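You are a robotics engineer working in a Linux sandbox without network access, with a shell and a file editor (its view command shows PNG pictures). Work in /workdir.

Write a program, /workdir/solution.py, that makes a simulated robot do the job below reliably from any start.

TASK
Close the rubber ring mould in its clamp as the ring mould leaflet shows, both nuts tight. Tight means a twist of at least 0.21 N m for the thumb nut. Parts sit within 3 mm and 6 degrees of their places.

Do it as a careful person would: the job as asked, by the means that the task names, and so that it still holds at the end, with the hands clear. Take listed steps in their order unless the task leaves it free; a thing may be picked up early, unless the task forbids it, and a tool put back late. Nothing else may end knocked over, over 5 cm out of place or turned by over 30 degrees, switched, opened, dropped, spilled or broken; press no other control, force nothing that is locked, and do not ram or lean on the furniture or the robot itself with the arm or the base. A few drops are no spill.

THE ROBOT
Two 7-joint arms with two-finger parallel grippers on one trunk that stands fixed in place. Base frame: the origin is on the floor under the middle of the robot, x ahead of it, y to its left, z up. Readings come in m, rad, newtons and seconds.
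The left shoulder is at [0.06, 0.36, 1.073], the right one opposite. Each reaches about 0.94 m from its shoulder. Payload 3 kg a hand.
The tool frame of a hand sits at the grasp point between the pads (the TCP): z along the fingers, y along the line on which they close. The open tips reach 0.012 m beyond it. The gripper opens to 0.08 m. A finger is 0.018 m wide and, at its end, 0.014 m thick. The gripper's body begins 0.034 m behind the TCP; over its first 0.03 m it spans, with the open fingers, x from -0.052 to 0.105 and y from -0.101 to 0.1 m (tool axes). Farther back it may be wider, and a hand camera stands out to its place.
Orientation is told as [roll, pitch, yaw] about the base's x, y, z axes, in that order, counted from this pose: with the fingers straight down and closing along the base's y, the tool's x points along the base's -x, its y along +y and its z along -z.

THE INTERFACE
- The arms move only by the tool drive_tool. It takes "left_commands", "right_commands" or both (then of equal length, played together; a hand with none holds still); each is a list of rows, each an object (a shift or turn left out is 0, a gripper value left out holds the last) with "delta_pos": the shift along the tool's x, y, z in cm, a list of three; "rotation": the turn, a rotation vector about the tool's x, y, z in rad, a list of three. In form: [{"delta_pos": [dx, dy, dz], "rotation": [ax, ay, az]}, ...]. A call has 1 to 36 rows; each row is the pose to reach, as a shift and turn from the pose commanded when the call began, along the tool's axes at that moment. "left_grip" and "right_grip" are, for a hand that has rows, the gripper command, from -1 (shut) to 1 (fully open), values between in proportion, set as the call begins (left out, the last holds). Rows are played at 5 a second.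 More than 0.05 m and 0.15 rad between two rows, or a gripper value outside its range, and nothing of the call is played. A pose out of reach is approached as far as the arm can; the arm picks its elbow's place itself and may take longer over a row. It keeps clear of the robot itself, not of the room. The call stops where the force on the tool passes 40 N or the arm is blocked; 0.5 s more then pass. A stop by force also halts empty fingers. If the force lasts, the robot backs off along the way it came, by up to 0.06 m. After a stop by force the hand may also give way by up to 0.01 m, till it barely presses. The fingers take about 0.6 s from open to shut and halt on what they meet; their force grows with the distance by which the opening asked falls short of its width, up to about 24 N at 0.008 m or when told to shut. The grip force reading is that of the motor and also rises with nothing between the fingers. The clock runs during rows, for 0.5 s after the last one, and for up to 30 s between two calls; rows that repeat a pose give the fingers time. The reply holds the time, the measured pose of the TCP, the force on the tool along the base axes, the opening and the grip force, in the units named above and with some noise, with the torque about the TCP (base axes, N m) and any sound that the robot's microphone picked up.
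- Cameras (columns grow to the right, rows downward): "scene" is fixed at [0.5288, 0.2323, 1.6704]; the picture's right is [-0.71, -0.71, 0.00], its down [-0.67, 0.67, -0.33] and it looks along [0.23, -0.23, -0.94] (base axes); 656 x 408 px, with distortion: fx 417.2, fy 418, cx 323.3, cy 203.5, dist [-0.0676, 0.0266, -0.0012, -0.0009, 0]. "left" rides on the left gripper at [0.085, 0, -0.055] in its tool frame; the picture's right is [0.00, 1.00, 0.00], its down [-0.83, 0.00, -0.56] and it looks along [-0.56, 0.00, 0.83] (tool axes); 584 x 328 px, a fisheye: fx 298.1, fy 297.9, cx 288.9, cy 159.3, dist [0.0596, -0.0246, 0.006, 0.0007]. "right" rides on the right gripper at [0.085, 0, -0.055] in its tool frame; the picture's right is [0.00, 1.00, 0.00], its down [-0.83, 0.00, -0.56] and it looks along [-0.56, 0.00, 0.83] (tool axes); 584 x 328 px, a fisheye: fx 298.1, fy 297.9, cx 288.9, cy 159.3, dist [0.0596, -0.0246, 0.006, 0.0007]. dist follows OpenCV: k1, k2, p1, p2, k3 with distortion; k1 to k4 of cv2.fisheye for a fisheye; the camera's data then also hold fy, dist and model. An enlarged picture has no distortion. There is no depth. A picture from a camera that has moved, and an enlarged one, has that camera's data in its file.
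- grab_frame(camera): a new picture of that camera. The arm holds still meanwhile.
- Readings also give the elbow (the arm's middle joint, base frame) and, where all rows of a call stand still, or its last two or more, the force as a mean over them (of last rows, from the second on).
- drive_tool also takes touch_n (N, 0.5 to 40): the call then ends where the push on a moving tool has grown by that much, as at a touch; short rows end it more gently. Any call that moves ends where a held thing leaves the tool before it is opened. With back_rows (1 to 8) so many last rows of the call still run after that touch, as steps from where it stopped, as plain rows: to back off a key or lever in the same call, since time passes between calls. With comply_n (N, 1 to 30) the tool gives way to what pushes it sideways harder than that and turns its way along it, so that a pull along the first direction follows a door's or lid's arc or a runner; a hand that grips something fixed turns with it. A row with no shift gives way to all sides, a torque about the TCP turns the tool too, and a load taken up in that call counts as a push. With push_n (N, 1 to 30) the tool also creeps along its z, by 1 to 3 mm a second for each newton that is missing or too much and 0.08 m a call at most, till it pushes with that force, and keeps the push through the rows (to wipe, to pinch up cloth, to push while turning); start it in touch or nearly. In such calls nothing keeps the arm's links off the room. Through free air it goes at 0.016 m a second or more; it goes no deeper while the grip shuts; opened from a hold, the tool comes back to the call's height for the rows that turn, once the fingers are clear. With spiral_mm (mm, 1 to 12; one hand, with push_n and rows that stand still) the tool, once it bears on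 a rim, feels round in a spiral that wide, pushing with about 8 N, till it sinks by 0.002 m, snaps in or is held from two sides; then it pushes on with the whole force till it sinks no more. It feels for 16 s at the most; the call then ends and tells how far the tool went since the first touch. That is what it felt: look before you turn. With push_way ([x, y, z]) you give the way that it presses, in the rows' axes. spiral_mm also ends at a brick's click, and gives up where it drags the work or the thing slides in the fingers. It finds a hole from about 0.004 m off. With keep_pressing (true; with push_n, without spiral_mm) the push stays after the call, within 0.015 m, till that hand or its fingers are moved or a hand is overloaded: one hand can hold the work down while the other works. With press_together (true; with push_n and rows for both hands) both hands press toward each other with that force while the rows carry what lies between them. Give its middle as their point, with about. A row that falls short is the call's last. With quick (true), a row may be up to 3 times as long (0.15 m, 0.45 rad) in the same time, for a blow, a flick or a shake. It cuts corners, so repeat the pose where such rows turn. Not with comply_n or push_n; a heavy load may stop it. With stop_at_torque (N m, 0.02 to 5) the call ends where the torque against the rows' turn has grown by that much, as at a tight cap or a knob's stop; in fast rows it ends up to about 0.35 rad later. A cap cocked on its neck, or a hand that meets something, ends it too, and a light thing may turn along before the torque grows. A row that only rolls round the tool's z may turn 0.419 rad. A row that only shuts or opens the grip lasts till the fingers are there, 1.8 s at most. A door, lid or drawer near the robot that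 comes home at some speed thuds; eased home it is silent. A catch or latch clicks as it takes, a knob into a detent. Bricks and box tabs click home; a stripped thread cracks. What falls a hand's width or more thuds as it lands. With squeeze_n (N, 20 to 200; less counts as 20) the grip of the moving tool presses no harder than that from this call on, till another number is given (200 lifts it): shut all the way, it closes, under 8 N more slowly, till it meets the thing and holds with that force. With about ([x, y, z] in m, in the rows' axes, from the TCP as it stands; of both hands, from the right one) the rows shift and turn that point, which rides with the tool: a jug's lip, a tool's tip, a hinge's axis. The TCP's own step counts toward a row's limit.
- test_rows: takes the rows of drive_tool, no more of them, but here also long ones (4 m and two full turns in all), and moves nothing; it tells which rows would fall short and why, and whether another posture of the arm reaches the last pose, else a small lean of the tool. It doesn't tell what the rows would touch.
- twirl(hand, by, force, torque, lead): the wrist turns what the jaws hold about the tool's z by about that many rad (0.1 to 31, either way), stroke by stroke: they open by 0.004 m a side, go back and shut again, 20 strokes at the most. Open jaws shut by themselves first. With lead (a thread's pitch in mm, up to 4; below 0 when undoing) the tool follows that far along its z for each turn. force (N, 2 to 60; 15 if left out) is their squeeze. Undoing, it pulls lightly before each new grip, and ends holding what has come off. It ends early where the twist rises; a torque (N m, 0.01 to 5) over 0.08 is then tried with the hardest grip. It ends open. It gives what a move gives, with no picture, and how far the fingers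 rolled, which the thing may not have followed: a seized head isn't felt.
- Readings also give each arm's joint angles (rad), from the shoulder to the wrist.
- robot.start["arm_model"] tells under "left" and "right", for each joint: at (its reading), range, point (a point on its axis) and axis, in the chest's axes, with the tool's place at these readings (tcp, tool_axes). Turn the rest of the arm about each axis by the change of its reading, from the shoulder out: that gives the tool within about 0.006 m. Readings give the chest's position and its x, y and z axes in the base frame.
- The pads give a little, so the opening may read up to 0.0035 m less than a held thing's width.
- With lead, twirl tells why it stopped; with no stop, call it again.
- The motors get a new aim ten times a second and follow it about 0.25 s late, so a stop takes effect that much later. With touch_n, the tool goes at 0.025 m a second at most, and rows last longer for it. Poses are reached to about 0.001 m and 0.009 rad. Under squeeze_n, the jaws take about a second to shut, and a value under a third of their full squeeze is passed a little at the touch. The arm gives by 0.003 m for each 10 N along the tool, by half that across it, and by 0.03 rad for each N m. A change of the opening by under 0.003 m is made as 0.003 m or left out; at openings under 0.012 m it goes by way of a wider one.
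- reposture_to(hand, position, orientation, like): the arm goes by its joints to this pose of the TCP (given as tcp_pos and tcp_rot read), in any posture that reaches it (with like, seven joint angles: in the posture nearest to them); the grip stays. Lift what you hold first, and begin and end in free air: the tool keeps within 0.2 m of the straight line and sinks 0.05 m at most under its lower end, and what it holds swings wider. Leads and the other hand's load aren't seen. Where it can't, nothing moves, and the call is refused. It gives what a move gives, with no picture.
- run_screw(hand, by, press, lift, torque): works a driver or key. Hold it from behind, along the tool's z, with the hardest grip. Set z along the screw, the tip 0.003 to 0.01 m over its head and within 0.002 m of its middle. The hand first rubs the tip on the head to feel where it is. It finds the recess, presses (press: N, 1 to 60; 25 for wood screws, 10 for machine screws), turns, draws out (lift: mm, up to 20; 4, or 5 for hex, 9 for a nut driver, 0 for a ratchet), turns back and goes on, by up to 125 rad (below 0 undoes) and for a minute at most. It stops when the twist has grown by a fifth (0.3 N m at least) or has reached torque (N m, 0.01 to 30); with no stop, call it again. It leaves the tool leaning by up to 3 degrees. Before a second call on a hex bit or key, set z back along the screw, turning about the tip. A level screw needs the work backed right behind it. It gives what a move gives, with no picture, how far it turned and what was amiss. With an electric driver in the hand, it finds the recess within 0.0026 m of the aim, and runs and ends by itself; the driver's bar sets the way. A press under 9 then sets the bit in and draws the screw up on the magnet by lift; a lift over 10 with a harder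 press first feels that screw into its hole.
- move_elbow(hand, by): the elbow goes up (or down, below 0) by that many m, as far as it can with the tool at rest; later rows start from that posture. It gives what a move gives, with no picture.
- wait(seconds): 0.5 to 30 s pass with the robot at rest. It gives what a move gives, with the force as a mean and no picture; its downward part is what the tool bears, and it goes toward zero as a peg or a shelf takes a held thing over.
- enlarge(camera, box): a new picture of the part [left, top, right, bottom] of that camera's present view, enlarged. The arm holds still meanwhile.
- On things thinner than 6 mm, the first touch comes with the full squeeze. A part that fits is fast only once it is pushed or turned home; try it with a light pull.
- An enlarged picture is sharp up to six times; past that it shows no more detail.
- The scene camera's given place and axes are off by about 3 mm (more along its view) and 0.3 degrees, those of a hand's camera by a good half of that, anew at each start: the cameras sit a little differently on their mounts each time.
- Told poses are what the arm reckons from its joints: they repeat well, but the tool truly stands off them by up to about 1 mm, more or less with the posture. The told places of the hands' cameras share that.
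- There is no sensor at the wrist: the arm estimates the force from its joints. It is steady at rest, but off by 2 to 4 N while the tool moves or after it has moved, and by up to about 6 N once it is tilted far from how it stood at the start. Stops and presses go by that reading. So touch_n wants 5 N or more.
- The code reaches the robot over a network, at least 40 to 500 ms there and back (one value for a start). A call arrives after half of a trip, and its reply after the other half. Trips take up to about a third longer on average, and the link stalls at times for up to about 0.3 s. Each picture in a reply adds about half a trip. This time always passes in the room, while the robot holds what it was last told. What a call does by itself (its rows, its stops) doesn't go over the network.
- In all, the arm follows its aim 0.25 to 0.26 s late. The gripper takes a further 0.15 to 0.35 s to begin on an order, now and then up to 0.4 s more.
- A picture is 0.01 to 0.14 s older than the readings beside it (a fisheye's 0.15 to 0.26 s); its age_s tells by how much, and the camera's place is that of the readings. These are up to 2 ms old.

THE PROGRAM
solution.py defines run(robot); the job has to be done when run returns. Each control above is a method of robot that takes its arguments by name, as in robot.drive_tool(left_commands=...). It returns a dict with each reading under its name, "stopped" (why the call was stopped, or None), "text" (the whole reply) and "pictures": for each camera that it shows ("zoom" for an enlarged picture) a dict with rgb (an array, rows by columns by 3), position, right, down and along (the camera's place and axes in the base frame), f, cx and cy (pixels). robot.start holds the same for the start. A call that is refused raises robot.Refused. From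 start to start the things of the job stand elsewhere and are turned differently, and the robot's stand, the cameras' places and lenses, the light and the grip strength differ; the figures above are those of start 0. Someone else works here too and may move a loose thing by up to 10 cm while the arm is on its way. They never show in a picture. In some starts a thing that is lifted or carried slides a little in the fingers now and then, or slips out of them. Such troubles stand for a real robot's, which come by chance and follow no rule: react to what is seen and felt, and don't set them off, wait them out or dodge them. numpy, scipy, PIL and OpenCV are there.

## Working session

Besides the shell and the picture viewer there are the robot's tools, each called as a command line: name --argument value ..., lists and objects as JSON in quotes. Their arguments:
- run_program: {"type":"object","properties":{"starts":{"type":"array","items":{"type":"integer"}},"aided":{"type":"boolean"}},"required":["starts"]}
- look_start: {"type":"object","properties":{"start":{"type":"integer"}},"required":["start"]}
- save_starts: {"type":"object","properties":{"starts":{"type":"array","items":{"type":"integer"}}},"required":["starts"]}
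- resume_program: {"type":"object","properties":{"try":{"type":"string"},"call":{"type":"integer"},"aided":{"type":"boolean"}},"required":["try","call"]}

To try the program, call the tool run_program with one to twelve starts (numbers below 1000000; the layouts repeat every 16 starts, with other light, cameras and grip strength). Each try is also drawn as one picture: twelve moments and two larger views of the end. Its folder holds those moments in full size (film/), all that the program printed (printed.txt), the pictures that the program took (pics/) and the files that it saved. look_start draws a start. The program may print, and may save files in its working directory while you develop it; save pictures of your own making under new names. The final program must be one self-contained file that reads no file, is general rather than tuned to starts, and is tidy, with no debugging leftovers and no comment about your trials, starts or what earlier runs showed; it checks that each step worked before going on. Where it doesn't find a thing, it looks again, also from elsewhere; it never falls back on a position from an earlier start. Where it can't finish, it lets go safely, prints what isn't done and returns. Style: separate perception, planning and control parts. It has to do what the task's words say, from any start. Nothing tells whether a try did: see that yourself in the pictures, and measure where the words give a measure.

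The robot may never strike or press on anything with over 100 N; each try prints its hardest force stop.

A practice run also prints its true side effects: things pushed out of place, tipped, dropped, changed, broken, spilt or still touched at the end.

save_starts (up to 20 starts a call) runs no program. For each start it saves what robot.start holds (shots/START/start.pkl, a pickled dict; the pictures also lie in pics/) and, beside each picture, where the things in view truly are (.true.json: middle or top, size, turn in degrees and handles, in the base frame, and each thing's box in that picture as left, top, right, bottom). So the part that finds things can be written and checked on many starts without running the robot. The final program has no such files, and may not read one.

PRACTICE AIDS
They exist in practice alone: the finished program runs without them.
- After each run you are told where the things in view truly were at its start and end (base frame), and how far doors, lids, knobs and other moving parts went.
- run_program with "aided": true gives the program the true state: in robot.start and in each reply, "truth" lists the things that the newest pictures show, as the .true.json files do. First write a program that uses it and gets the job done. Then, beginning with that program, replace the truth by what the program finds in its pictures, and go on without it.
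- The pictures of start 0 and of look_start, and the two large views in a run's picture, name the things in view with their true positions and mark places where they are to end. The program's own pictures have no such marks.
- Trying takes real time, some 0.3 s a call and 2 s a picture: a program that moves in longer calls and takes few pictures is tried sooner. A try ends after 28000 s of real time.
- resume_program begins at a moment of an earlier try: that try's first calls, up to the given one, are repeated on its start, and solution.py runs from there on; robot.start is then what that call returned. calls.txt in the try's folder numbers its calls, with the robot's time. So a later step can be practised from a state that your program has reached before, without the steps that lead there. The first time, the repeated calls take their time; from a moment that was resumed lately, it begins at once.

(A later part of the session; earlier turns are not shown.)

```bash
cd /workdir && cat src/38_scene.py src/45_arm.py
```

```text
@dataclass(eq=False)
class Thing:
    shape: Shape
    pose: np.ndarray = None

    @property
    def name(self):
        return self.shape.name

    @property
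    def position(self):
        return self.pose[:3, 3]

    @property
    def stands(self):
        return self.pose is not None and is_upright(self.pose)

    def covers(self, point, margin):
        local = transform(inverse(self.pose), point)[:2].astype(np.float32)
        return cv2.pointPolygonTest((self.shape.outline / MM).astype(np.float32), tuple(local / MM), True) > -margin / MM


def nearest_equivalent(shape, pose, former):
    """Of the poses that look the same, the one that is turned least from the former."""
    if former is None or shape.is_round:
        return pose
    turn = yaw_of(former) - yaw_of(pose)
    return pose @ flat_pose(yaw=turn - wrapped(turn, shape.period))


def best_assignment(things, found):
    """For each thing a sighting of its shape or None, no two at one place, with the greatest merit in all."""
    def merit(choice):
        chosen = [sighting for sighting in choice if sighting]
        if any(np.linalg.norm(a[2][:2, 3] - b[2][:2, 3]) < 0.45 * (a[1].width + b[1].width)
               for a, b in itertools.combinations(chosen, 2)):
            return -1.0
        return sum(sighting[0] for sighting in chosen)

    options = [[None] + [sighting for sighting in found if sighting[1] is thing.shape] for thing in things]
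    return max(itertools.product(*options), key=merit)


class Scene:
    """What is known of the table and of the things on it."""

    LOW_CLUTTER, TALL_CLUTTER, CLUTTER_SLOPE = 24 * MM, 0.28, 2.8

    def __init__(self):
        self.clamp, self.yellow, self.stout, self.slim, self.pink, self.plate, self.bush = map(
            Thing, (CLAMP, YELLOW, STOUT, SLIM, PINK, PLATE, BUSH))
        self.nuts = [Thing(NUT), Thing(NUT)]
        self.parts = [self.yellow, self.stout, self.slim, self.pink, self.plate, *self.nuts, self.bush]
        self.mounted, self.held = [], None
        self.table = self.clutter = self.bare = None
        self.brass_spots = []

    @property
    def stack(self):
        return [self.clamp] + self.mounted

    @property
    def loose(self):
        return [part for part in self.parts if part not in self.mounted and part is not self.held]

    @property
    def missing(self):
        return [part for part in self.loose if part.pose is None]

    def bodies(self, without=()):
        absent = [*without, *self.carried_with(self.held)]
        return [(thing.shape.solids, thing.pose) for thing in [self.clamp] + self.parts if thing.pose is not None and thing not in absent]

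    def bodies_near(self, point, without=()):
        return [body for body in self.bodies(without) if np.linalg.norm(body[1][:2, 3] - point[:2]) < 0.2]

    def stack_shape(self):
        back = inverse(self.clamp.pose) if self.mounted else None
        return replace(CLAMP, riders=tuple((part.shape, back @ part.pose) for part in self.mounted))

    def move_stack(self, pose):
        for part in self.mounted:
            part.pose = pose @ inverse(self.clamp.pose) @ part.pose
        self.clamp.pose = pose

    def carried_with(self, thing):
        return self.stack if thing is self.clamp else [thing]

    def put(self, thing, pose):
        if thing is self.clamp:
            self.move_stack(pose)
        thing.pose = pose

    @contextmanager
    def supposing(self):
        """Undo, on leaving, whatever was moved or mounted meanwhile."""
        poses, mounted = {thing: thing.pose for thing in [self.clamp] + self.parts}, list(self.mounted)
        yield
        self.mounted = mounted
        for thing, pose in poses.items():
            thing.pose = pose

    def set_table(self, z):
        for thing in [self.clamp] + self.parts:
            if thing.pose is not None:
                thing.pose = raised(thing.pose, z - self.table)
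        self.table = z

    def measure_table(self, views):
        self.table = table_height(views)
        heights = [fit_pose(views, shape, max(found, key=lambda sighting: sighting[0])[2], ANY_HEIGHT, reach=4 * MM)[0][2, 3]
                   for shape in (YELLOW, PINK, PLATE) if (found := sightings(views, shape, self.table, True))]
        self.table = float(np.median(heights)) if heights else self.table

    def find_stack(self, views):
        """Find the clamp, with all that is mounted in it, wherever it stands in the views."""
        shape = self.stack_shape()
        shape.period = 2 * np.pi if self.mounted else np.pi
        found = [sighting for colours in (["steel"], ["steel", "gold", "pink", "black"])
                 for sighting in sightings(views, shape, self.table, True, colours=colours)]
        if found:
            self.move_stack(nearest_equivalent(CLAMP, max(found, key=lambda sighting: sighting[0])[2], self.clamp.pose))
        return bool(found)

    def survey(self, views):
        """Find all things anew; returns those that the views do not show."""
        if self.table is None:
            self.measure_table(views)
        bare = np.fmax.reduce([view.from_above(view.colours["table"], self.table) for view in views]) > 0.5
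        top = table_top(bare)
        open_ground = top & ~wide_parts(~bare)
        placed = list(self.stack) if self.find_stack(views) else []
        missing = [] if placed else [self.clamp]
        for group in ([PLATE], [YELLOW], [PINK], [NUT], [STOUT, SLIM, BUSH]):
            things = [thing for thing in self.loose if thing.shape in group]
            others = [(thing.shape.solids, thing.pose) for thing in placed]
            found = [sighting for shape in {thing.shape for thing in things}
                     for sighting in sightings(views, shape, self.table, open_ground | (shape.width > NUT.width), others)
                     if not any(other.shape.colour == shape.colour and other.covers(sighting[2][:3, 3], 3 * MM) for other in placed)]
            for thing, sighting in zip(things, best_assignment(things, found)):
                thing.pose = sighting[2] if sighting else None
                (placed if sighting else missing).append(thing)
        self.map_clutter(views, top)
        self.brass_spots = [spot for spot in brass_spots(views, self.table, open_ground)
                            if not any(thing.shape.colour == "gold" and thing.covers(spot, 6 * MM) for thing in placed)]
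        return missing

    def map_clutter(self, views, top):
        """Heights for all else on the table: small things count as low, wide ones as leaning sheets."""
        layers = [view.from_above(np.where(view.shadow_of(self.bodies(), 5 * MM) & ~view.colours["table"], np.nan,
                                           ~view.colours["table"]), self.table) for view in views]
        seen = np.isfinite(np.fmax.reduce([view.from_above(view.unblocked, self.table) for view in views]))
        strange = ndimage.binary_opening((np.fmin.reduce(layers) > 0.5) | ~seen, iterations=2)
        strange_on_top = ndimage.binary_opening(strange & top, iterations=3)
        sheets = Grid.depth_inside(~wide_parts(strange_on_top)) < 0.03
        slope = np.minimum(self.CLUTTER_SLOPE * Grid.depth_inside(strange), self.TALL_CLUTTER)
        self.clutter = (strange_on_top * np.maximum(self.LOW_CLUTTER, slope * sheets)).astype(np.float32)
        self.bare = top & ~strange

    def identify(self, view, spot, suspect):
        """Find which brass part is near the spot and how it lies; the suspect takes that part's former pose."""
        others = self.bodies_near(spot, [suspect])
        fits = [] if suspect.pose is None else [(suspect, fit_resting([view], suspect.shape, suspect.pose, ON_TABLE, others))]
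        fits += [(thing, fit) for thing in self.loose if thing.shape.is_round
                 for fit in close_sightings(view, thing.shape, np.append(spot[:2], self.table), others)]
        merits = [((thing, pose), support * (1 if brass_top_agrees([view], thing.shape, pose) else 0.6))
                  for thing, (pose, support) in fits if share_shown(view, thing.shape, pose, others) > 0.25]
        if not merits or (best := likeliest(merits))[1] < CLEAR_SUPPORT:
            return False
        thing, pose = best[0]
        suspect.pose, thing.pose = thing.pose, pose
        Grid.paint(self.clutter, corners_of((thing.shape.padded(8 * MM), pose)), 0.0)
        return True

    def update_loose(self, thing, view):
        """Fit a loose thing close to where it was; returns whether the view could be made sense of."""
        others = self.bodies_near(thing.position, [thing])
        pose, support = level_or_cocked(view, thing.shape, fit_any_way_round(view, thing.shape, thing.pose, others), others)
        if thing.shape.is_round and (support < FULL_SUPPORT or not brass_top_agrees([view], thing.shape, pose)):
            return self.identify(view, thing.position, thing)
        if support > CLEAR_SUPPORT:
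            thing.pose = nearest_equivalent(thing.shape, pose, thing.pose)
        return support > CLEAR_SUPPORT

    def find_in_place(self, thing, place, view):
        """Look for a part in or just above its place, and count it as mounted if it sits home; returns whether it is there."""
        thing.pose, others = place.pose, self.bodies_near(place.pose[:3, 3], [thing])
        if thing.shape is NUT:
            found = seated = self.update_nut(thing, view)
        else:
            fits = [fit_resting([view], thing.shape, raised(place.pose, gap), IN_SEAT, others, 2 * MM)
                    for gap in np.arange(0, place.entry + 1 * MM, 2.5 * MM)]
            pose, support = level_or_cocked(view, thing.shape, likeliest(fits), others)
            found, seated = support > PLAIN_SUPPORT, thing.shape.gap_under(pose, place.pose) < 3 * MM
            thing.pose = place.pose if seated else pose
        if found and seated:
            self.mounted.append(thing)
        return found

    def update_stack(self, view, leeway=ON_TABLE, reach=4 * MM):
        """Fit the clamp and what is mounted close to where they were; returns whether the view bears them out."""
        others = self.bodies_near(self.clamp.position, self.stack)
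        pose, support = fit_pose([view], self.stack_shape(), self.clamp.pose, leeway, others, levelled(self.clamp.pose), reach)
        if support < FAIR_SUPPORT:
            return False
        self.move_stack(pose)
        for thing in self.stack:
            others = self.bodies_near(thing.position, [thing])
            if self.mounted and thing.shape is not NUT and share_shown(view, thing.shape, thing.pose, others) > 0.25:
                pose, support = fit_resting([view], thing.shape, levelled(thing.pose), IN_STACK, others, 1.5 * MM)
                thing.pose = pose if support > FAIR_SUPPORT else thing.pose
        return True

    def update_nut(self, nut, view):
        """Find how high a nut stands on its stud; returns whether the view bears it out."""
        stud = min((transform(self.clamp.pose, (*stud, 0.0)) for stud in STUDS), key=lambda foot: np.linalg.norm(foot - nut.position))
        others = self.bodies_near(nut.position, [nut])
        fits = [fit_pose([view], NUT, flat_pose(*stud + UP * height, yaw), ON_STUD, others)
                for height in np.linspace(PLATE_TOP, THREAD_START, 4) for yaw in look_alike_turns(NUT)]
        pose, support = max(fits, key=lambda fit: fit[1])
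        if support > FAIR_SUPPORT:
            nut.pose = pose
        return support > FAIR_SUPPORT

    def play_under(self, nut):
        """The gap between a nut and the plate."""
        return nut.position[2] - self.plate.position[2] - PLATE_HEIGHT

    def label_share(self, view, side):
        """How much of one long side of the clamp shows paper, where bare steel mirrors the table; None if hidden."""
        points = transform(self.clamp.pose, [(x * MM, side * 45.3 * MM, z * MM) for x in range(-40, 41, 2) for z in (4, 5.5, 7)])
        points = points[view.clear_of(points, self.bodies_near(self.clamp.position, [self.clamp]))]
        if len(points) < 50:
            return None
        return 1 - float(view.sample(view.project(points), view.colours["table"].astype(np.float32)).mean())
# ======================================================================================
# Planning
# ======================================================================================

class Reach:
    """What one arm can reach, and the paths of its tool."""

    STRETCH_MARGIN = 0.009
    ROLL_MARGIN = 0.25

    def __init__(self, model, chest):
        points = np.array(model["point"]) + chest
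        axes = np.array(model["axis"])
        start = make_pose(np.array(model["tcp"]) + chest, np.array(model["tool_axes"]).T)
        wrist = transform(inverse(start), points[5])
        self.shoulder = points[0]
        self.stretch = np.linalg.norm(points[3] - points[0]) + np.linalg.norm(points[5] - points[3])
        self.wrist_back, self.wrist_aside = -wrist[2], np.hypot(*wrist[:2])
        self.roll_sense = -np.sign(axes[6] @ start[:3, 2])
        self.roll_zero = heading_of(wrist) - self.roll_sense * model["at"][6]
        self.roll_range = np.sort(self.roll_of_joint(np.array(model["range"][6])))

    def roll_of_joint(self, angle):
        return self.roll_zero + self.roll_sense * angle

    def _forearm(self, pose):
        """Roughly the forearm's direction, with the elbow up."""
        return unit(unit(pose[:3, 3] - self.wrist_back * pose[:3, 2] - self.shoulder) - 0.25 * UP)

    def _outward(self, pose):
        """The direction from the wrist to the tool's axis."""
        forearm, along = self._forearm(pose), pose[:3, 2]
        return unit(forearm - (forearm @ along) * along)

    def bend(self, pose):
        """The angle by which the tool points more steeply down than the forearm."""
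        forearm, along = self._forearm(pose), pose[:3, 2]
        return np.arccos(forearm @ along) * np.sign(forearm[2] - along[2] + 0.2)

    def slack(self, pose):
        """How much farther the arm could still stretch at this pose."""
        wrist = pose[:3, 3] - self.wrist_back * pose[:3, 2] - self.wrist_aside * self._outward(pose)
        return self.stretch - self.STRETCH_MARGIN - np.linalg.norm(wrist - self.shoulder)

    def roll(self, pose):
        """The last joint's turn at this pose, counted anticlockwise from above."""
        outward = self._outward(pose) @ pose[:3, :3]
        middle = self.roll_range.mean()
        return middle + wrapped(heading_of(-outward) - middle)

    def roll_slack(self, pose):
        roll = self.roll(pose)
        return min(roll - self.roll_range[0], self.roll_range[1] - roll) - self.ROLL_MARGIN

    def allows(self, pose):
        return self.slack(pose) > 0 and self.roll_slack(pose) > 0

    def _swing_and_twist(self, pose, roll):
        swing = swing_between(-UP, pose[:3, 2])
        twist = yaw_of(rotation(-swing) @ pose[:3, :3] @ FINGERS_DOWN)
        expected = heading_of(pose[:3, 3] - self.shoulder) + roll
        return np.append(swing, expected + wrapped(twist - expected))

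    def path(self, start, roll, end, step, turn_step=0.12):
        """Poses from start, where the wrist has the given roll, to end; they ease in and out and roll the way that it allows."""
        travel = end[:3, 3] - start[:3, 3]
        slight = is_near(start, raised(end, -travel[2]), 0.03, 0.15)
        first, last = self._swing_and_twist(start, roll), self._swing_and_twist(end, roll if slight else self.roll(end))
        length = max(np.linalg.norm(travel) / step, np.linalg.norm(last - first) / turn_step)
        count = int(np.ceil(length)) + (2 if length > 2 else 0) or 1
        pace = np.minimum(1, np.minimum(np.arange(count) + 1, count - np.arange(count)) / 3) if length > 2 else np.ones(count)
        pace = pace if pace.sum() >= length else np.insert(pace, count // 2, 1.0)
        poses = []
        for share in np.cumsum(pace) / pace.sum():
            turn = first + share * (last - first)
            poses.append(make_pose(start[:3, 3] + share * travel, rotation(turn[:3]) @ tool_axes(turn[3])))
        return poses
```

```bash
cd /workdir && cat src/47_plan.py
```

```text
FINGER_GAP = 4 * MM
HOVER = 45 * MM
TIP_HEIGHTS = {CLAMP: 13.5 * MM, YELLOW: 6 * MM, PINK: 2.5 * MM, PLATE: 2 * MM, STOUT: 10 * MM, SLIM: 10 * MM,
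               NUT: 4 * MM, BUSH: 21 * MM}
GRIP_OFFSETS = {CLAMP: (9 * MM,), YELLOW: (0.0, 6 * MM, -6 * MM), PINK: (0.0, 6 * MM, -6 * MM), PLATE: (0.0, 6 * MM, -6 * MM)}
TILTS = (0.0, -0.2, 0.2, -0.35, 0.35, -0.5, -0.65)
TIPPING_TILTS = ((-0.87, 0.51), (0.51, -0.87))
RIGHT_ANGLE_TILTS = ((0.51, 0.51 - np.pi / 2),)
STEADY_TILTS = tuple(zip(TILTS, TILTS))


@lru_cache
def hand_skin(opening):
    """Points on the hand in the tool's frame; all but the fingers are drawn a little too large."""
    fingers = [solid.skin(5 * MM) for solid in hand_solids(opening) if all(solid is not part for part in HAND_BODY)]
    return np.concatenate(fingers + [solid.grown(3 * MM).skin(9 * MM) for solid in HAND_BODY + [HAND_CAMERA]])


class Terrain:
    """The height of all that stands on the table, widened by a tight, a fair and a wide margin."""

    def __init__(self, scene, without=()):
        heights = np.zeros(Grid.SHAPE, np.float32)
        skins = [transform(pose, solid.skin(1.0)) for solids, pose in scene.bodies(without) for solid in solids]
        for skin in sorted(skins, key=lambda points: points[:, 2].max()):
            Grid.paint(heights, skin, float(skin[:, 2].max() - scene.table))
        self.heights, self.table = np.maximum(heights, scene.clutter), scene.table
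        self.room = Grid.depth_inside((self.heights == 0) & scene.bare)
        sunk = np.where(self.heights > 0, self.heights, np.float32(-3 * MM))
        self.levels = [cv2.dilate(sunk, cv2.getStructuringElement(cv2.MORPH_ELLIPSE, (size, size))) for size in (3, 7, 13)]

    def clearances(self, points):
        cells = Grid.cells(points)
        return np.array([(points[:, 2] - level[cells]).min() for level in self.levels]) - self.table

    def room_around(self, shape, pose):
        """How wide a strip of bare table would lie around the part at this pose."""
        return float(self.room[Grid.cells(transform(pose, shape.footprint))].min())


def pose_cost(reach, terrain, tool, skin):
    """Low for a pose well within reach and clear of everything, infinite for one that cannot be taken."""
    slack, roll_slack = reach.slack(tool), reach.roll_slack(tool)
    if slack < 0 or roll_slack < 0:
        return np.inf
    touching = terrain.clearances(transform(tool, skin)) < 0.5 * MM
    if touching[0]:
        return np.inf
    return 1.5 * touching[1] + 0.5 * touching[2] + 10 * max(0.0, 0.05 - slack) + 200 * max(0.0, 0.012 - slack) + 0.5 * max(0.0, 1 - roll_slack)


def route(reach, terrain, start, roll, goal, skin, step):
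    """Poses that rise as far as needed, cross over all things, and come down on the goal."""
    for level in np.arange(min(start[2, 3], goal[2, 3]), terrain.table + 0.36, 10 * MM):
        first, last = (raised(pose, max(0.0, level - pose[2, 3])) for pose in (start, goal))
        if all(terrain.clearances(transform(pose, skin))[2] > 10 * MM for pose in [first] + reach.path(first, roll, last, 12 * MM, 0.1)):
            corners = [start, first, last, goal]
            return [pose for a, b in zip(corners, corners[1:]) if not np.allclose(a, b) for pose in reach.path(a, roll, b, step)]
    return reach.path(start, roll, goal, step)


def sweep(start, end):
    """Flat poses, in small steps, along which a thing slides from start to end."""
    shift, turn = end[:3, 3] - start[:3, 3], wrapped(yaw_of(end) - yaw_of(start))
    count = int(max(np.linalg.norm(shift) / (4 * MM), abs(turn) / 0.05)) + 1
    return [shifted(start, share * shift) @ flat_pose(yaw=share * turn) for share in np.linspace(0, 1, count + 1)[1:]]


@dataclass
class Place:
    """Where a part is to go: a pose on a host, or on the table. It may first catch as high as entry above it.

    A loose part settles under its own weight; a push fit may be let go as high as push_fit, and is then pressed in from above.
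    """

    offset: np.ndarray
    host: Thing = None
    entry: float = 0.0
    loose: bool = False
    push_fit: float = 0.0

    @property
    def pose(self):
        return self.offset if self.host is None else self.host.pose @ self.offset


@dataclass
class Move:
    """One pick and place, or a slide along the table; grip is the tool's pose in the part's frame."""

    side: str
    thing: Thing
    grip: np.ndarray
    place: Place
    cost: float
    slides: bool = False

    @property
    def shape(self):
        return as_gripped(self.thing.shape, self.grip)

    @property
    def tools(self):
        return [self.thing.pose @ self.grip, self.place.pose @ self.grip]


@dataclass
class Drag:
    """The fingertips are set down behind a thing, at the tool pose start, and draw it along the table by shift."""

    side: str
    thing: Thing
    start: np.ndarray
    opening: float
    shift: np.ndarray
    cost: float

    @property
    def tools(self):
        return [self.start]


@dataclass
class Turn:
    """A part's turn in the job as foreseen: its place, what will stand around then, and the move that does it."""

    thing: Thing
    place: Place
    terrain: Terrain
    move: Move


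def assembly_steps(scene):
    """The parts and their places, in the leaflet's order."""
    sunk = HALF_HEIGHT - BORE_DEPTH
    return [(scene.yellow, Place(flat_pose(z=BASE_TOP), scene.clamp, RIB_TOP - BASE_TOP)),
            (scene.stout, Place(flat_pose(*STOUT_BORE, sunk), scene.yellow, BORE_DEPTH)),
            (scene.slim, Place(flat_pose(*SLIM_BORE, sunk), scene.yellow, BORE_DEPTH)),
            (scene.pink, Place(flat_pose(z=HALF_HEIGHT), scene.yellow, STOUT.height - BORE_DEPTH)),
            (scene.plate, Place(flat_pose(z=PLATE_TOP - PLATE_HEIGHT), scene.clamp, STUD_TOP - PLATE_TOP + PLATE_HEIGHT, loose=True)),
            *[(nut, Place(flat_pose(*stud, THREAD_START), scene.clamp, STUD_TOP - THREAD_START)) for nut, stud in zip(scene.nuts, STUDS)],
            (scene.bush, Place(flat_pose(*SPRUE, HALF_HEIGHT + PLATE_HEIGHT - STEM_LENGTH), scene.pink, STEM_LENGTH, push_fit=9 * MM))]


def tool_height(tips, tilt):
    """How high the TCP is when the lowest corner of the tilted fingers is at the height tips."""
    return tips + FINGER_TIP * np.cos(tilt) + 9.5 * MM * abs(np.sin(tilt))


def grip_pose(shape, yaw, tilt=0.0, offset=0.0):
    return flat_pose(yaw=yaw) @ make_pose((-offset, 0, tool_height(TIP_HEIGHTS[shape], tilt)), tool_axes(0.0, tilt))


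def pressing_pose(axes, point):
    """The tool pose with these axes at which the lowest part of the shut fingertips lies on the point."""
    lowest = np.array([9 * MM * np.clip(-10 * axes[2, 0], -1, 1), 0.0, FINGER_TIP])
    return make_pose(point - axes @ lowest, axes)


def as_gripped(shape, grip):
    """The shape with the width that it has between the fingers: a lying part may be taken by its ends."""
    return replace(shape, width=shape.height) if abs(grip[2, 1]) > 0.7 else shape


def opening_for(shape):
    return shape.width + 2 * FINGER_GAP


def grip_yaws(shape):
    if shape.is_round:
        return ALL_YAWS
    return ALL_YAWS[1::2] if shape is NUT else (0.0, np.pi)


class Planner:
    """Chooses hands, grips, free spots and viewpoints."""

    def __init__(self, scene, reaches):
        self.scene, self.reaches = scene, reaches
        self.failures = []

    def note_failure(self, side, tools):
        """Remember tool poses at which something went wrong, so that other ways are preferred."""
        self.failures += [(side, tool) for tool in tools]

    def cost(self, side, terrain, tool, opening):
        failed = sum(other == side and is_near(tool, pose, 5 * MM, 0.15) for other, pose in self.failures)
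        return pose_cost(self.reaches[side], terrain, tool, hand_skin(opening)) + 0.6 * failed

    def grip_costs(self, side, terrain, shape, pose, yaws, tilt, offset):
        costs = {yaw: self.cost(side, terrain, pose @ grip_pose(shape, yaw, tilt, offset), opening_for(shape)) for yaw in yaws}
        return {yaw: cost for yaw, cost in costs.items() if np.isfinite(cost)}

    def move_to(self, thing, place, terrain):
        """The best single pick and place that takes the thing there, or None."""
        shape = thing.shape
        any_turn = shape.period < np.pi
        tilts = TILTS[:1] if shape is NUT and place.host else TILTS
        best = None
        for tilt, offset, side in itertools.product(tilts, GRIP_OFFSETS.get(shape, (0.0,)), self.reaches):
            base = (8 if any_turn else 14) * abs(tilt) + 50 * abs(offset)
            if best and base >= best.cost:
                continue
            picks = self.grip_costs(side, terrain, shape, thing.pose, grip_yaws(shape), tilt, offset)
            puts = picks and self.grip_costs(side, terrain, shape, place.pose, ALL_YAWS if any_turn else (0.0, np.pi), tilt, offset)
            for (pick_yaw, pick_cost), (put_yaw, put_cost) in itertools.product(picks.items(), puts.items()):
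                if any_turn or abs(wrapped(put_yaw - pick_yaw, shape.period)) < 0.01:
                    turn = abs(wrapped(yaw_of(place.pose) + put_yaw - yaw_of(thing.pose) - pick_yaw))
                    cost = base + pick_cost + put_cost + 0.1 * turn
                    if best is None or cost < best.cost:
                        turned = replace(place, offset=place.offset @ flat_pose(yaw=put_yaw - pick_yaw))
                        best = Move(side, thing, grip_pose(shape, pick_yaw, tilt, offset), turned, cost)
        return best

    def foresee(self):
        """Play the rest of the job through; returns each remaining part's turn."""
        turns = []
        with self.scene.supposing():
            for thing, place in assembly_steps(self.scene):
                if thing not in self.scene.mounted:
                    terrain = Terrain(self.scene, [thing])
                    fixed = replace(place, host=Thing(place.host.shape, place.host.pose))
                    turns.append(Turn(thing, fixed, terrain, self.move_to(thing, place, terrain) if thing.stands else None))
                    thing.pose = place.pose
                    self.scene.mounted.append(thing)
        return turns

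    def onward_cost(self, turn, pose):
        move = self.move_to(Thing(turn.thing.shape, pose), turn.place, turn.terrain)
        return move.cost if move else np.inf

    def free_spots(self, thing, terrain, turns, wanted):
        """Wanted poses on bare table, the nearest and roomiest first and no two alike, with their costs."""
        spots = []
        for shift in itertools.product(np.arange(-0.3, 0.301, 0.015), repeat=2):
            position = np.append(thing.position[:2] + shift, self.scene.table)
            if terrain.room[Grid.cells(position)] > thing.shape.width / 2 + 12 * MM:
                for turn in turns:
                    pose = flat_pose(*position, yaw_of(thing.pose) + turn)
                    room = terrain.room_around(thing.shape, pose)
                    if room > 12 * MM:
                        spots.append((15 * np.hypot(*shift) + 0.5 * abs(turn) + 50 * max(0.0, 0.03 - room), turn, pose))
        given = []
        for cost, turn, pose in sorted(spots, key=lambda spot: spot[0]):
            if all(turn != other or np.linalg.norm(pose[:3, 3] - near) > 0.025 for other, near in given) and wanted(pose):
                given.append((turn, pose[:3, 3]))
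                yield cost, pose

    def best_spot_move(self, thing, turns, wanted, cost_after):
        """The best of the first few moves of the thing to a free spot that let the job go on, or None."""
        terrain = Terrain(self.scene, self.scene.carried_with(thing))
        moves = []
        if self.move_to(thing, Place(thing.pose), terrain):
            for cost, pose in itertools.islice(self.free_spots(thing, terrain, turns, wanted), 300):
                move = self.move_to(thing, Place(pose), terrain)
                if move and np.isfinite(total := cost + move.cost + cost_after(move)):
                    moves.append(replace(move, cost=total))
                if len(moves) == 14:
                    break
        return min(moves, key=lambda move: move.cost, default=None)

    def upright_slacks(self, position):
        tool = make_pose(position + UP * 16 * MM, FINGERS_DOWN)
        return np.array([reach.slack(tool) for reach in self.reaches.values()])

    def move_aside(self, turn):
        """A move to a free spot from which the part can go straight to its place in its turn, or None."""
        able = self.upright_slacks(turn.place.pose[:3, 3]) > 0
        turns = (0.0,) if turn.thing.shape.period < np.pi else np.arange(-3, 5) * np.pi / 4
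        return self.best_spot_move(turn.thing, turns, lambda pose: (self.upright_slacks(pose[:3, 3])[able] > 0.02).any(),
                                   lambda move: self.onward_cost(turn, move.place.pose))

    def drag_clear(self, turn):
        """A drag that brings a flat part out to where it can be gripped, or None."""
        thing, drags = turn.thing, []
        terrain = Terrain(self.scene, [thing])
        for quarter, distance in itertools.product(range(4), np.arange(20, 100, 10) * MM):
            frame = thing.pose @ flat_pose(yaw=quarter * np.pi / 2)
            behind, across = np.abs(thing.shape.outline).max(0)[::-1 if quarter % 2 else 1]
            shift, opening = -distance * frame[:3, 0], min(1.2 * across, 0.06)
            if min(terrain.room_around(thing.shape, shifted(thing.pose, share * shift)) for share in (0.3, 0.6, 1)) < 6 * MM:
                continue
            onward = self.onward_cost(turn, shifted(thing.pose, shift))
            for side, yaw, tilt in itertools.product(self.reaches, (0.0, np.pi), TILTS[:5] if np.isfinite(onward) else ()):
                start = frame @ make_pose((behind + FINGER_GAP + 9.5 * MM, 0, tool_height(2 * MM, tilt)), tool_axes(yaw, tilt))
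                costs = [self.cost(side, terrain, shifted(start, share * shift), opening) for share in (0, 0.5, 1.1)]
                drags.append(Drag(side, thing, start, opening, shift, onward + max(costs) + 3 * abs(tilt) + 20 * distance))
        return min((drag for drag in drags if np.isfinite(drag.cost)), key=lambda drag: drag.cost, default=None)

    def leaning_cost(self, side, terrain, tool, shape):
        """The cost of a pose that may lean so far as to bring the wrist near to straight."""
        lean = np.pi - lean_of(tool)
        if lean > 0.7 and self.reaches[side].bend(tool) < 0.45:
            return np.inf
        return self.cost(side, terrain, tool, opening_for(shape)) + lean

    def toppled_grips(self, thing, terrain, tilts):
        """Grips on a toppled part, the best first: (cost, side, grip, later tilt).

        It is taken near the end that is to come up or, if it is only to be carried, also by both its ends.
        """
        axis, corners = thing.pose[:3, 2], corners_of((thing.shape.solids, thing.pose))
        lying, ends = abs(axis[2]) < 0.5, (0.0,) if thing.shape is BUSH else (0.0, np.pi)
        holds, grips = [], []
        for heading in heading_of(axis) + np.array(ends) if lying else ALL_YAWS:
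            ahead = rotation(UP * heading)[:, 0]
            holds.append((heading, thing.position + ahead * (((corners - thing.position) @ ahead).max() - 4.5 * MM)))
        if lying and tilts is STEADY_TILTS:
            holds.append((heading_of(axis) + np.pi / 2, thing.position + axis * thing.shape.height / 2))
        for (heading, spot), side, (tilt, later), turn in itertools.product(holds, self.reaches, tilts, (0.0, np.pi)):
            if tilt == later or (tilt > later) == (turn > 0):
                tool = make_pose((*spot[:2], self.scene.table + tool_height(2 * MM, tilt)), tool_axes(heading + turn, tilt))
                grip = inverse(thing.pose) @ tool
                grips.append((self.leaning_cost(side, terrain, tool, as_gripped(thing.shape, grip)), side, grip, later))
        return sorted((grip for grip in grips if np.isfinite(grip[0])), key=lambda grip: grip[0])

    def toppled_moves(self, thing, terrain, tilts):
        """Moves of a toppled part to roomy spots, with the tool going from the first of two tilts to the second."""
        grips = self.toppled_grips(thing, terrain, tilts)[:3]
        spots = self.free_spots(thing, terrain, (0.0,), lambda pose: terrain.room_around(thing.shape, pose) > 25 * MM
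                                and self.upright_slacks(pose[:3, 3]).max() > 0.05) if grips else ()
        for (spot_cost, spot), (grip_cost, side, grip, tilt) in itertools.product(itertools.islice(spots, 40), grips):
            for yaw in ALL_YAWS:
                tool = make_pose(spot[:3, 3], tool_axes(yaw, tilt))
                sunk = self.scene.table - corners_of((thing.shape.solids, tool @ inverse(grip)))[:, 2].min()
                tool = raised(tool, max(sunk, tool_height(1.5 * MM, tilt)))
                cost = 0.3 * spot_cost + grip_cost + self.leaning_cost(side, terrain, tool, as_gripped(thing.shape, grip))
                cost += 25 * max(0.0, 0.17 - np.linalg.norm(spot[:2, 3] - self.scene.clamp.position[:2]))
                if np.isfinite(cost):
                    yield Move(side, thing, grip, Place(tool @ inverse(grip)), cost)

    def righting_move(self, thing):
        """A move that tips a toppled part a quarter turn towards upright, or brings it to where that can be done."""
        terrain = Terrain(self.scene, [thing])
        onto_stem = thing.shape is BUSH and abs(thing.pose[2, 2]) < 0.5
        tilts = RIGHT_ANGLE_TILTS if onto_stem else TIPPING_TILTS
        moves = list(self.toppled_moves(thing, terrain, tilts))
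        if not moves:
            onward = ((move, self.toppled_grips(Thing(thing.shape, move.place.pose), terrain, tilts))
                      for move in self.toppled_moves(thing, terrain, STEADY_TILTS))
            moves = list(itertools.islice((replace(move, cost=move.cost + grips[0][0]) for move, grips in onward if grips), 60))
        return min(moves, key=lambda move: move.cost, default=None)

    def stands_in_another(self, thing):
        return any(other.pose is not None and other.shape.width > thing.shape.width and other.covers(thing.position, 0.0)
                   for other in self.scene.loose)

    def studs_workable(self, pose, margin):
        """Whether an upright tool reaches both studs and can turn right round on them."""
        sweep = np.concatenate([transform(grip_pose(NUT, yaw), hand_skin(0.04))[::3] for yaw in ALL_YAWS])
        seats = [transform(pose, (*stud, PLATE_TOP)) for stud in STUDS]
        return (all(self.upright_slacks(seat).max() > margin for seat in seats)
                and all((sweep[:, 2] + PLATE_TOP - self.scene.clutter[Grid.cells(sweep + seat)]).min() > 3 * margin for seat in seats))

    def nut_grip(self, nut, favoured):
        """The hand and its upright pose for turning a nut on its stud."""
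        terrain, pose = Terrain(self.scene, [nut]), flat_pose(*nut.position, yaw_of(nut.pose))
        inward = heading_of(self.scene.clamp.position - nut.position) - yaw_of(pose)
        options = [(cost + 0.3 * (side != favoured) + 0.2 * abs(wrapped(yaw - inward)), side, yaw) for side in self.reaches
                   for yaw, cost in self.grip_costs(side, terrain, NUT, pose, grip_yaws(NUT), 0.0, 0.0).items()]
        if not options:
            raise Trouble("a nut is out of reach")
        _, side, yaw = min(options)
        return side, pose @ grip_pose(NUT, yaw)

    def job_cost(self, clamp_move):
        with self.scene.supposing():
            self.scene.move_stack(clamp_move.place.pose)
            return sum(min(turn.move.cost, 8.0) if turn.move else 8.0 for turn in self.foresee())

    def best_clamp_move(self, cost_after):
        """The clamp is heavy for the fingers: it is slid if there is a free way, with little turning, and only otherwise lifted."""
        clamp, terrain = self.scene.clamp, Terrain(self.scene, self.scene.stack)

        def has_free_way(end):
            return all(terrain.room_around(CLAMP, pose) > 3 * MM for pose in sweep(clamp.pose, end))

        def sliding_cost(move):
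            tools = (pose @ move.grip for pose in sweep(clamp.pose, move.place.pose))
            free = has_free_way(move.place.pose) and all(np.isfinite(self.cost(move.side, terrain, tool, CLAMP.width)) for tool in tools)
            return cost_after(move) + 8 * abs(wrapped(yaw_of(move.place.pose) - yaw_of(clamp.pose))) if free else np.inf

        for margin in (16 * MM, 10 * MM):
            slides = [self.best_spot_move(clamp, {turn, -turn}, lambda pose: self.studs_workable(pose, margin) and has_free_way(pose), sliding_cost)
                      for turn in (0.0, 0.45, 0.9, 1.35)]
            if any(slides):
                return replace(min(filter(None, slides), key=lambda move: move.cost), slides=True)
        return self.best_spot_move(clamp, np.arange(-3, 4) * 0.45, lambda pose: self.studs_workable(pose, 13 * MM), cost_after)

    def clamp_out_of_way(self, thing):
        """A move of the clamp that lets a hand get at a part beside it, or None."""
        def pick_cost(terrain):
            if thing.stands:
                return move.cost if (move := self.move_to(thing, Place(thing.pose), terrain)) else np.inf
            return grips[0][0] if (grips := self.toppled_grips(thing, terrain, STEADY_TILTS)) else np.inf

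        def cost_after(move):
            with self.scene.supposing():
                self.scene.move_stack(move.place.pose)
                return 2 * pick_cost(Terrain(self.scene, [thing]))

        hemmed_in = np.isinf(pick_cost(Terrain(self.scene, [thing]))) and np.isfinite(pick_cost(Terrain(self.scene, [thing, *self.scene.stack])))
        return self.best_clamp_move(cost_after) if hemmed_in and not self.scene.clamp.covers(thing.position, 0.0) else None

    def clamp_move(self):
        """A move of the clamp to where its nuts can be turned; None if it stands so already."""
        if self.studs_workable(self.scene.clamp.pose, 7 * MM):
            return None
        move = self.best_clamp_move(self.job_cost)
        if move is None and not self.studs_workable(self.scene.clamp.pose, 0.0):
            raise Trouble("there is no spot at which the clamp's nuts can be turned")
        return move

    def next_move(self):
        """What to do next: make room for a part that could not be taken in its turn, or else mount the next one."""
        turns = self.foresee()
        for turn in turns:
            if turn.thing.stands and (turn.move is None or self.stands_in_another(turn.thing)):
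                move = self.move_aside(turn) or (self.drag_clear(turn) if turn.thing.shape.period >= np.pi else None)
                if move:
                    return move
        thing = turns[0].thing
        if thing.pose is None:
            raise Trouble(f"the {thing.name} was not found")
        move = (turns[0].move if thing.stands else self.righting_move(thing)) or self.clamp_out_of_way(thing)
        if move is None:
            raise Trouble(f"the {thing.name} cannot be brought to its place")
        return move

    def bare_spot(self):
        """A hand, and its pose with the fingertips on bare table near the clamp."""
        terrain = Terrain(self.scene)
        spots = [Grid.place(cell) for cell in 10 * np.argwhere(terrain.room[::10, ::10] > 30 * MM)]
        spots = sorted(spots, key=lambda spot: np.linalg.norm(spot - self.scene.clamp.position[:2]))[:150]
        tools = [flat_pose(*spot, self.scene.table + FINGER_TIP) @ make_pose(axes=FINGERS_DOWN) for spot in spots]
        options = [(self.cost(side, terrain, tool, 0.02) + 0.005 * rank, side, rank) for rank, tool in enumerate(tools) for side in self.reaches]
        cost, side, rank = min(options, default=(np.inf, None, None))
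        if not np.isfinite(cost):
            raise Trouble("no bare spot of the table is within reach")
        return side, tools[rank]
```

```bash
cd /workdir && cat src/48_views.py src/50_hand.py
```

```text
class Viewpoints:
    """Tool poses from which one hand's camera sees what is needed."""

    SURVEY_ROUNDS = ([(0.52, 0.16, 0.0, -0.48), (0.76, 0.16, 0.0, -0.30)],
                     [(0.86, 0.04, 0.0, -0.05), (0.60, 0.34, 0.0, -0.45), (0.60, -0.05, -0.5, -0.35)])

    def __init__(self, reach, camera_on_tool):
        self.reach, self.camera_on_tool = reach, camera_on_tool

    def aimed_at(self, target, distance, yaw, tilt=0.0):
        axes = tool_axes(yaw, tilt)
        return make_pose(target - axes @ transform(self.camera_on_tool, (0, 0, distance)), axes)

    def usable(self, tool, terrain, skin):
        return (self.reach.slack(tool) > 8 * MM and self.reach.roll_slack(tool) > 0
                and terrain.clearances(transform(tool, skin))[2] > 10 * MM)

    def survey(self, round_number, height):
        outward = np.sign(self.reach.shoulder[1])
        tools = [self.aimed_at(np.array([x, outward * y, height - 0.43]), 0.44, outward * yaw, tilt)
                 for x, y, yaw, tilt in self.SURVEY_ROUNDS[round_number]]
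        return [tool for tool in tools if self.reach.allows(tool)]

    def all_round(self, target, terrain):
        """Views of the target from all sides, in the order of the wrist's roll."""
        ahead = heading_of(target - self.reach.shoulder)
        rolls = np.linspace(self.reach.roll_range[0] + 0.55, self.reach.roll_range[1] - 0.55, 4)
        tools = [self.aimed_at(target, 0.19, ahead + roll) for roll in rolls]
        tools.insert(2, self.aimed_at(target, 0.24, ahead + rolls.mean(), -0.45))
        return [tool for tool in tools if self.usable(tool, terrain, hand_skin(FULL_OPENING))]

    def facing(self, target, normal, terrain):
        """A view down onto the target from the side of the normal, or from the arm's own side; None if there is none."""
        ahead = heading_of(target - self.reach.shoulder if normal is None else -normal)
        tools = (self.aimed_at(target, 0.21, ahead + turn, tilt) for turn in (0, 0.4, -0.4, 0.7, -0.7) for tilt in (0.1, -0.1))
        return next((tool for tool in tools if self.usable(tool, terrain, hand_skin(FULL_OPENING))), None)

    def of_stack(self, scene, over, terrain, skin, blockers):
        """Near the tool pose over, the one that shows most of the stack past the hand and what it holds."""
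        def worth(tool):
            view = View.imagined(tool @ self.camera_on_tool, [(solids, tool @ pose) for solids, pose in blockers])
            shown = len(visible_edges(view, shape, scene.clamp.pose, ()))
            return np.log(shown + 1) - 3 * np.linalg.norm(tool[:3, 3] - over[:3, 3])

        shape = scene.stack_shape()
        ahead, aside = (unit(over[:3, axis] * (1, 1, 0)) for axis in (0, 1))
        tools = [shifted(over, -back * ahead + side * aside + up * UP) for back in (0.0, 0.03, 0.06)
                 for side in (0.0, 0.06, -0.06, 0.11, -0.11) for up in (0.05, 0.08, 0.11)]
        return max((tool for tool in tools if self.usable(tool, terrain, skin)), key=worth, default=raised(over, 0.08))


# ======================================================================================
# Control
# ======================================================================================

class Lost(Trouble):
    """Something is not where it was thought to be."""


class Outdated(Trouble):
    """A plan no longer suits what is seen."""


class FellShort(Trouble):
    """An arm could not take a pose."""


def camera_pose(picture):
    axes = Rotation.from_matrix(np.array([picture["right"], picture["down"], picture["along"]]).T).as_matrix()
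    return make_pose(picture["position"], axes)


def grip_command(opening):
    return 2 * opening / FULL_OPENING - 1


class Hand:
    """One arm with its gripper and its camera."""

    ROWS_PER_CALL, REST_ROWS = 34, 2
    TOUCH, LIGHT_SQUEEZE, HARD_SQUEEZE = 7.0, 15.0, 60.0

    def __init__(self, robot, side):
        self.robot, self.side, self.reading = robot, side, robot.start
        self.reach = Reach(robot.start["arm_model"][side], np.array(robot.start["chest position"]))
        self.lens = robot.start["pictures"][side]
        self.camera_on_tool = inverse(self.pose) @ camera_pose(self.lens)
        self.viewpoints = Viewpoints(self.reach, self.camera_on_tool)
        self.mount_error = np.eye(4)
        self.load, self.load_pose = None, None

    def read(self, name):
        return np.array(self.reading[f"{self.side}_{name}"])

    @property
    def pose(self):
        return make_pose(self.read("tcp_pos"), Rotation.from_euler("xyz", self.read("tcp_rot")).as_matrix() @ FINGERS_DOWN)

    @property
    def opening(self):
        return float(self.read("gripper_width"))

    @property
    def roll(self):
        return self.reach.roll_of_joint(self.read("joint angles")[6])

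    @property
    def blockers(self):
        """The hand's solids and its load's, with their poses in the tool's frame."""
        return [(hand_solids(self.opening), np.eye(4))] + ([(self.load.solids, self.load_pose)] if self.load else [])

    @property
    def skin(self):
        load = [transform(self.load_pose, solid.skin(8 * MM)) for solid in self.load.solids] if self.load else []
        return np.concatenate([hand_skin(round(self.opening, 3))] + load)

    def holds(self, shape):
        return -4.5 * MM < self.opening - shape.width < 2.5 * MM

    def path_to(self, goal, step):
        return self.reach.path(self.pose, self.roll, goal, step)

    def play(self, poses, grip=None, **options):
        """One call through the poses, which count from the measured pose; returns why it was stopped, or None."""
        steps = [inverse(self.pose) @ pose for pose in poses]
        rows = [{"delta_pos": (100 * step[:3, 3]).tolist(), "rotation": rotation_vector(step).tolist()} for step in steps]
        if grip is not None:
            options[f"{self.side}_grip"] = grip
        self.reading = self.robot.drive_tool(**{f"{self.side}_commands": rows}, **options)
        if self.load and not self.holds(self.load):
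            self.load = None
            raise Lost("the part slipped out of the fingers")
        return self.reading["stopped"]

    def follow(self, poses, grip=None):
        """Go through the poses in free air and come to rest on the last."""
        for first in range(0, len(poses), self.ROWS_PER_CALL):
            stretch = poses[first:first + self.ROWS_PER_CALL]
            for _ in range(3):
                if self.play(stretch + [stretch[-1]] * self.REST_ROWS, grip):
                    raise Lost(f"the {self.side} hand met something on its way")
                if self.is_at(stretch[-1], 3 * MM):
                    break
                stretch = self.path_to(stretch[-1], 0.03)[:self.ROWS_PER_CALL]
            if not self.is_at(stretch[-1], 5 * MM):
                raise FellShort(f"the {self.side} arm fell short of a pose")

    def is_at(self, pose, tolerance):
        return is_near(self.pose, pose, tolerance, 11 * tolerance)

    def straighten(self, goal, posture):
        """Go by the joints to an upright pose if the arm is not there yet or its elbow has wandered round."""
        if abs(self.read("joint angles")[2]) > 0.25 or not self.is_at(goal, 0.02):
            with suppress(self.robot.Refused):
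                self.reading = self.robot.reposture_to(hand=self.side, position=goal[:3, 3].tolist(), orientation=[0.0, 0.0, 0.0], like=list(posture))

    def travel(self, goal, terrain, opening=None):
        skin = self.skin if opening is None else np.concatenate([self.skin, hand_skin(opening)])
        poses = route(self.reach, terrain, self.pose, self.roll, goal, skin, 0.03 if self.load else 0.042)
        self.follow(poses, None if opening is None else grip_command(opening))

    def rise(self, height):
        """Go straight up by the height, or as far as the arm can."""
        with suppress(FellShort):
            self.follow(self.path_to(raised(self.pose, height), 0.015))

    def feel_down(self, start, depth, force=TOUCH, step=3 * MM):
        """Go to a pose nearby, and down from it by the depth until the force is felt; returns whether it was."""
        for _ in range(3):
            if not self.is_at(start, 1.2 * MM):
                self.follow(self.path_to(start, 0.015))
        count = int(np.clip(np.ceil(depth / step), 1, self.ROWS_PER_CALL))
        return bool(self.play([raised(start, -depth * (row + 1) / count) for row in range(count)], touch_n=force))

    def press(self, force, wiggle=False, **options):
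        """Press straight down where the tool stands, if asked working it a little to and fro."""
        steps = np.diag([1 * MM, 1 * MM, 0, 0, 0, 0.025])[[5, 0, 1]] if wiggle else []
        poses = [nudged(self.pose, sign * step) for step in steps for sign in (1, 1, -1, -1)]
        self.play(poses + [self.pose] * 5, push_n=force, push_way=(-UP @ self.pose[:3, :3]).tolist(), **options)

    def open_to(self, opening):
        """Open the fingers; a round load is first left to steady itself between them."""
        load, self.load = self.load, None
        if load and load.is_round:
            self.play([self.pose] * 12, grip_command(load.width + 2.2 * MM))
        self.play([self.pose], grip_command(opening))

    def grip(self, shape, load_pose):
        self.play([self.pose], -1.0)
        if not self.holds(shape):
            raise Lost(f"the fingers did not close on the {shape.name}")
        self.load, self.load_pose = shape.squeezed_to(self.opening), load_pose

    def twirl(self, angle, torque):
        """Turn a nut clockwise by the angle; returns whether the twist rose to the torque first."""
        squeeze = self.HARD_SQUEEZE if torque > 0.1 else self.LIGHT_SQUEEZE
        while angle > 0.15:
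            self.reading = self.robot.twirl(hand=self.side, by=min(angle, 31.0), force=squeeze, torque=torque, lead=THREAD_PITCH / MM)
            reason = self.reading["stopped"]
            if reason and "twist" in reason:
                return True
            if reason or self.reading["fingers rolled"] < 0.1:
                raise Trouble(f"a nut could not be turned ({reason})")
            angle -= self.reading["fingers rolled"]
        return False

    def look(self, points=None):
        """An undistorted picture that takes in the points, or as much as the lens does."""
        size = np.array(self.lens["rgb"].shape[1::-1])
        middle, half = size / 2, size[1] / 2
        if points is not None:
            local = transform(inverse(self.pose @ self.camera_on_tool), points)
            off_axis = np.arctan2(np.linalg.norm(local[:, :2], axis=1), local[:, 2])
            pixels = (self.lens["cx"], self.lens["cy"]) + self.lens["f"] * off_axis[:, None] * unit(local[:, :2])
            low, high = np.clip(pixels.min(0), 0, size), np.clip(pixels.max(0), 0, size)
            middle, half = (low + high) / 2, np.clip((high - low).max() / 2 + 14, size[0] / 12, half)
        corner = np.rint(np.clip(middle - half, 0, size - 2 * int(half))).astype(int)
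        box = [*corner.tolist(), *(corner + 2 * int(half)).tolist()]
        picture = self.robot.enlarge(camera=self.side, box=box)["pictures"]["zoom"]
        return View(picture, camera_pose(picture) @ self.mount_error, [(solids, self.pose @ pose) for solids, pose in self.blockers])

    def refit_load(self, view, others):
        """Measure how the load sits in the fingers, unless it is hidden; returns False if it is not there."""
        bare = copy.copy(view)
        bare.blockers = view.blockers[:1]
        if share_shown(bare, self.load, self.pose @ self.load_pose, others) < 0.12:
            return True
        pose, support = fit_held(bare, self.load, self.pose @ self.load_pose, self.pose[:3, :3], others)
        if support > FAIR_SUPPORT:
            self.load_pose = inverse(self.pose) @ pose
        return support > FAIR_SUPPORT
```

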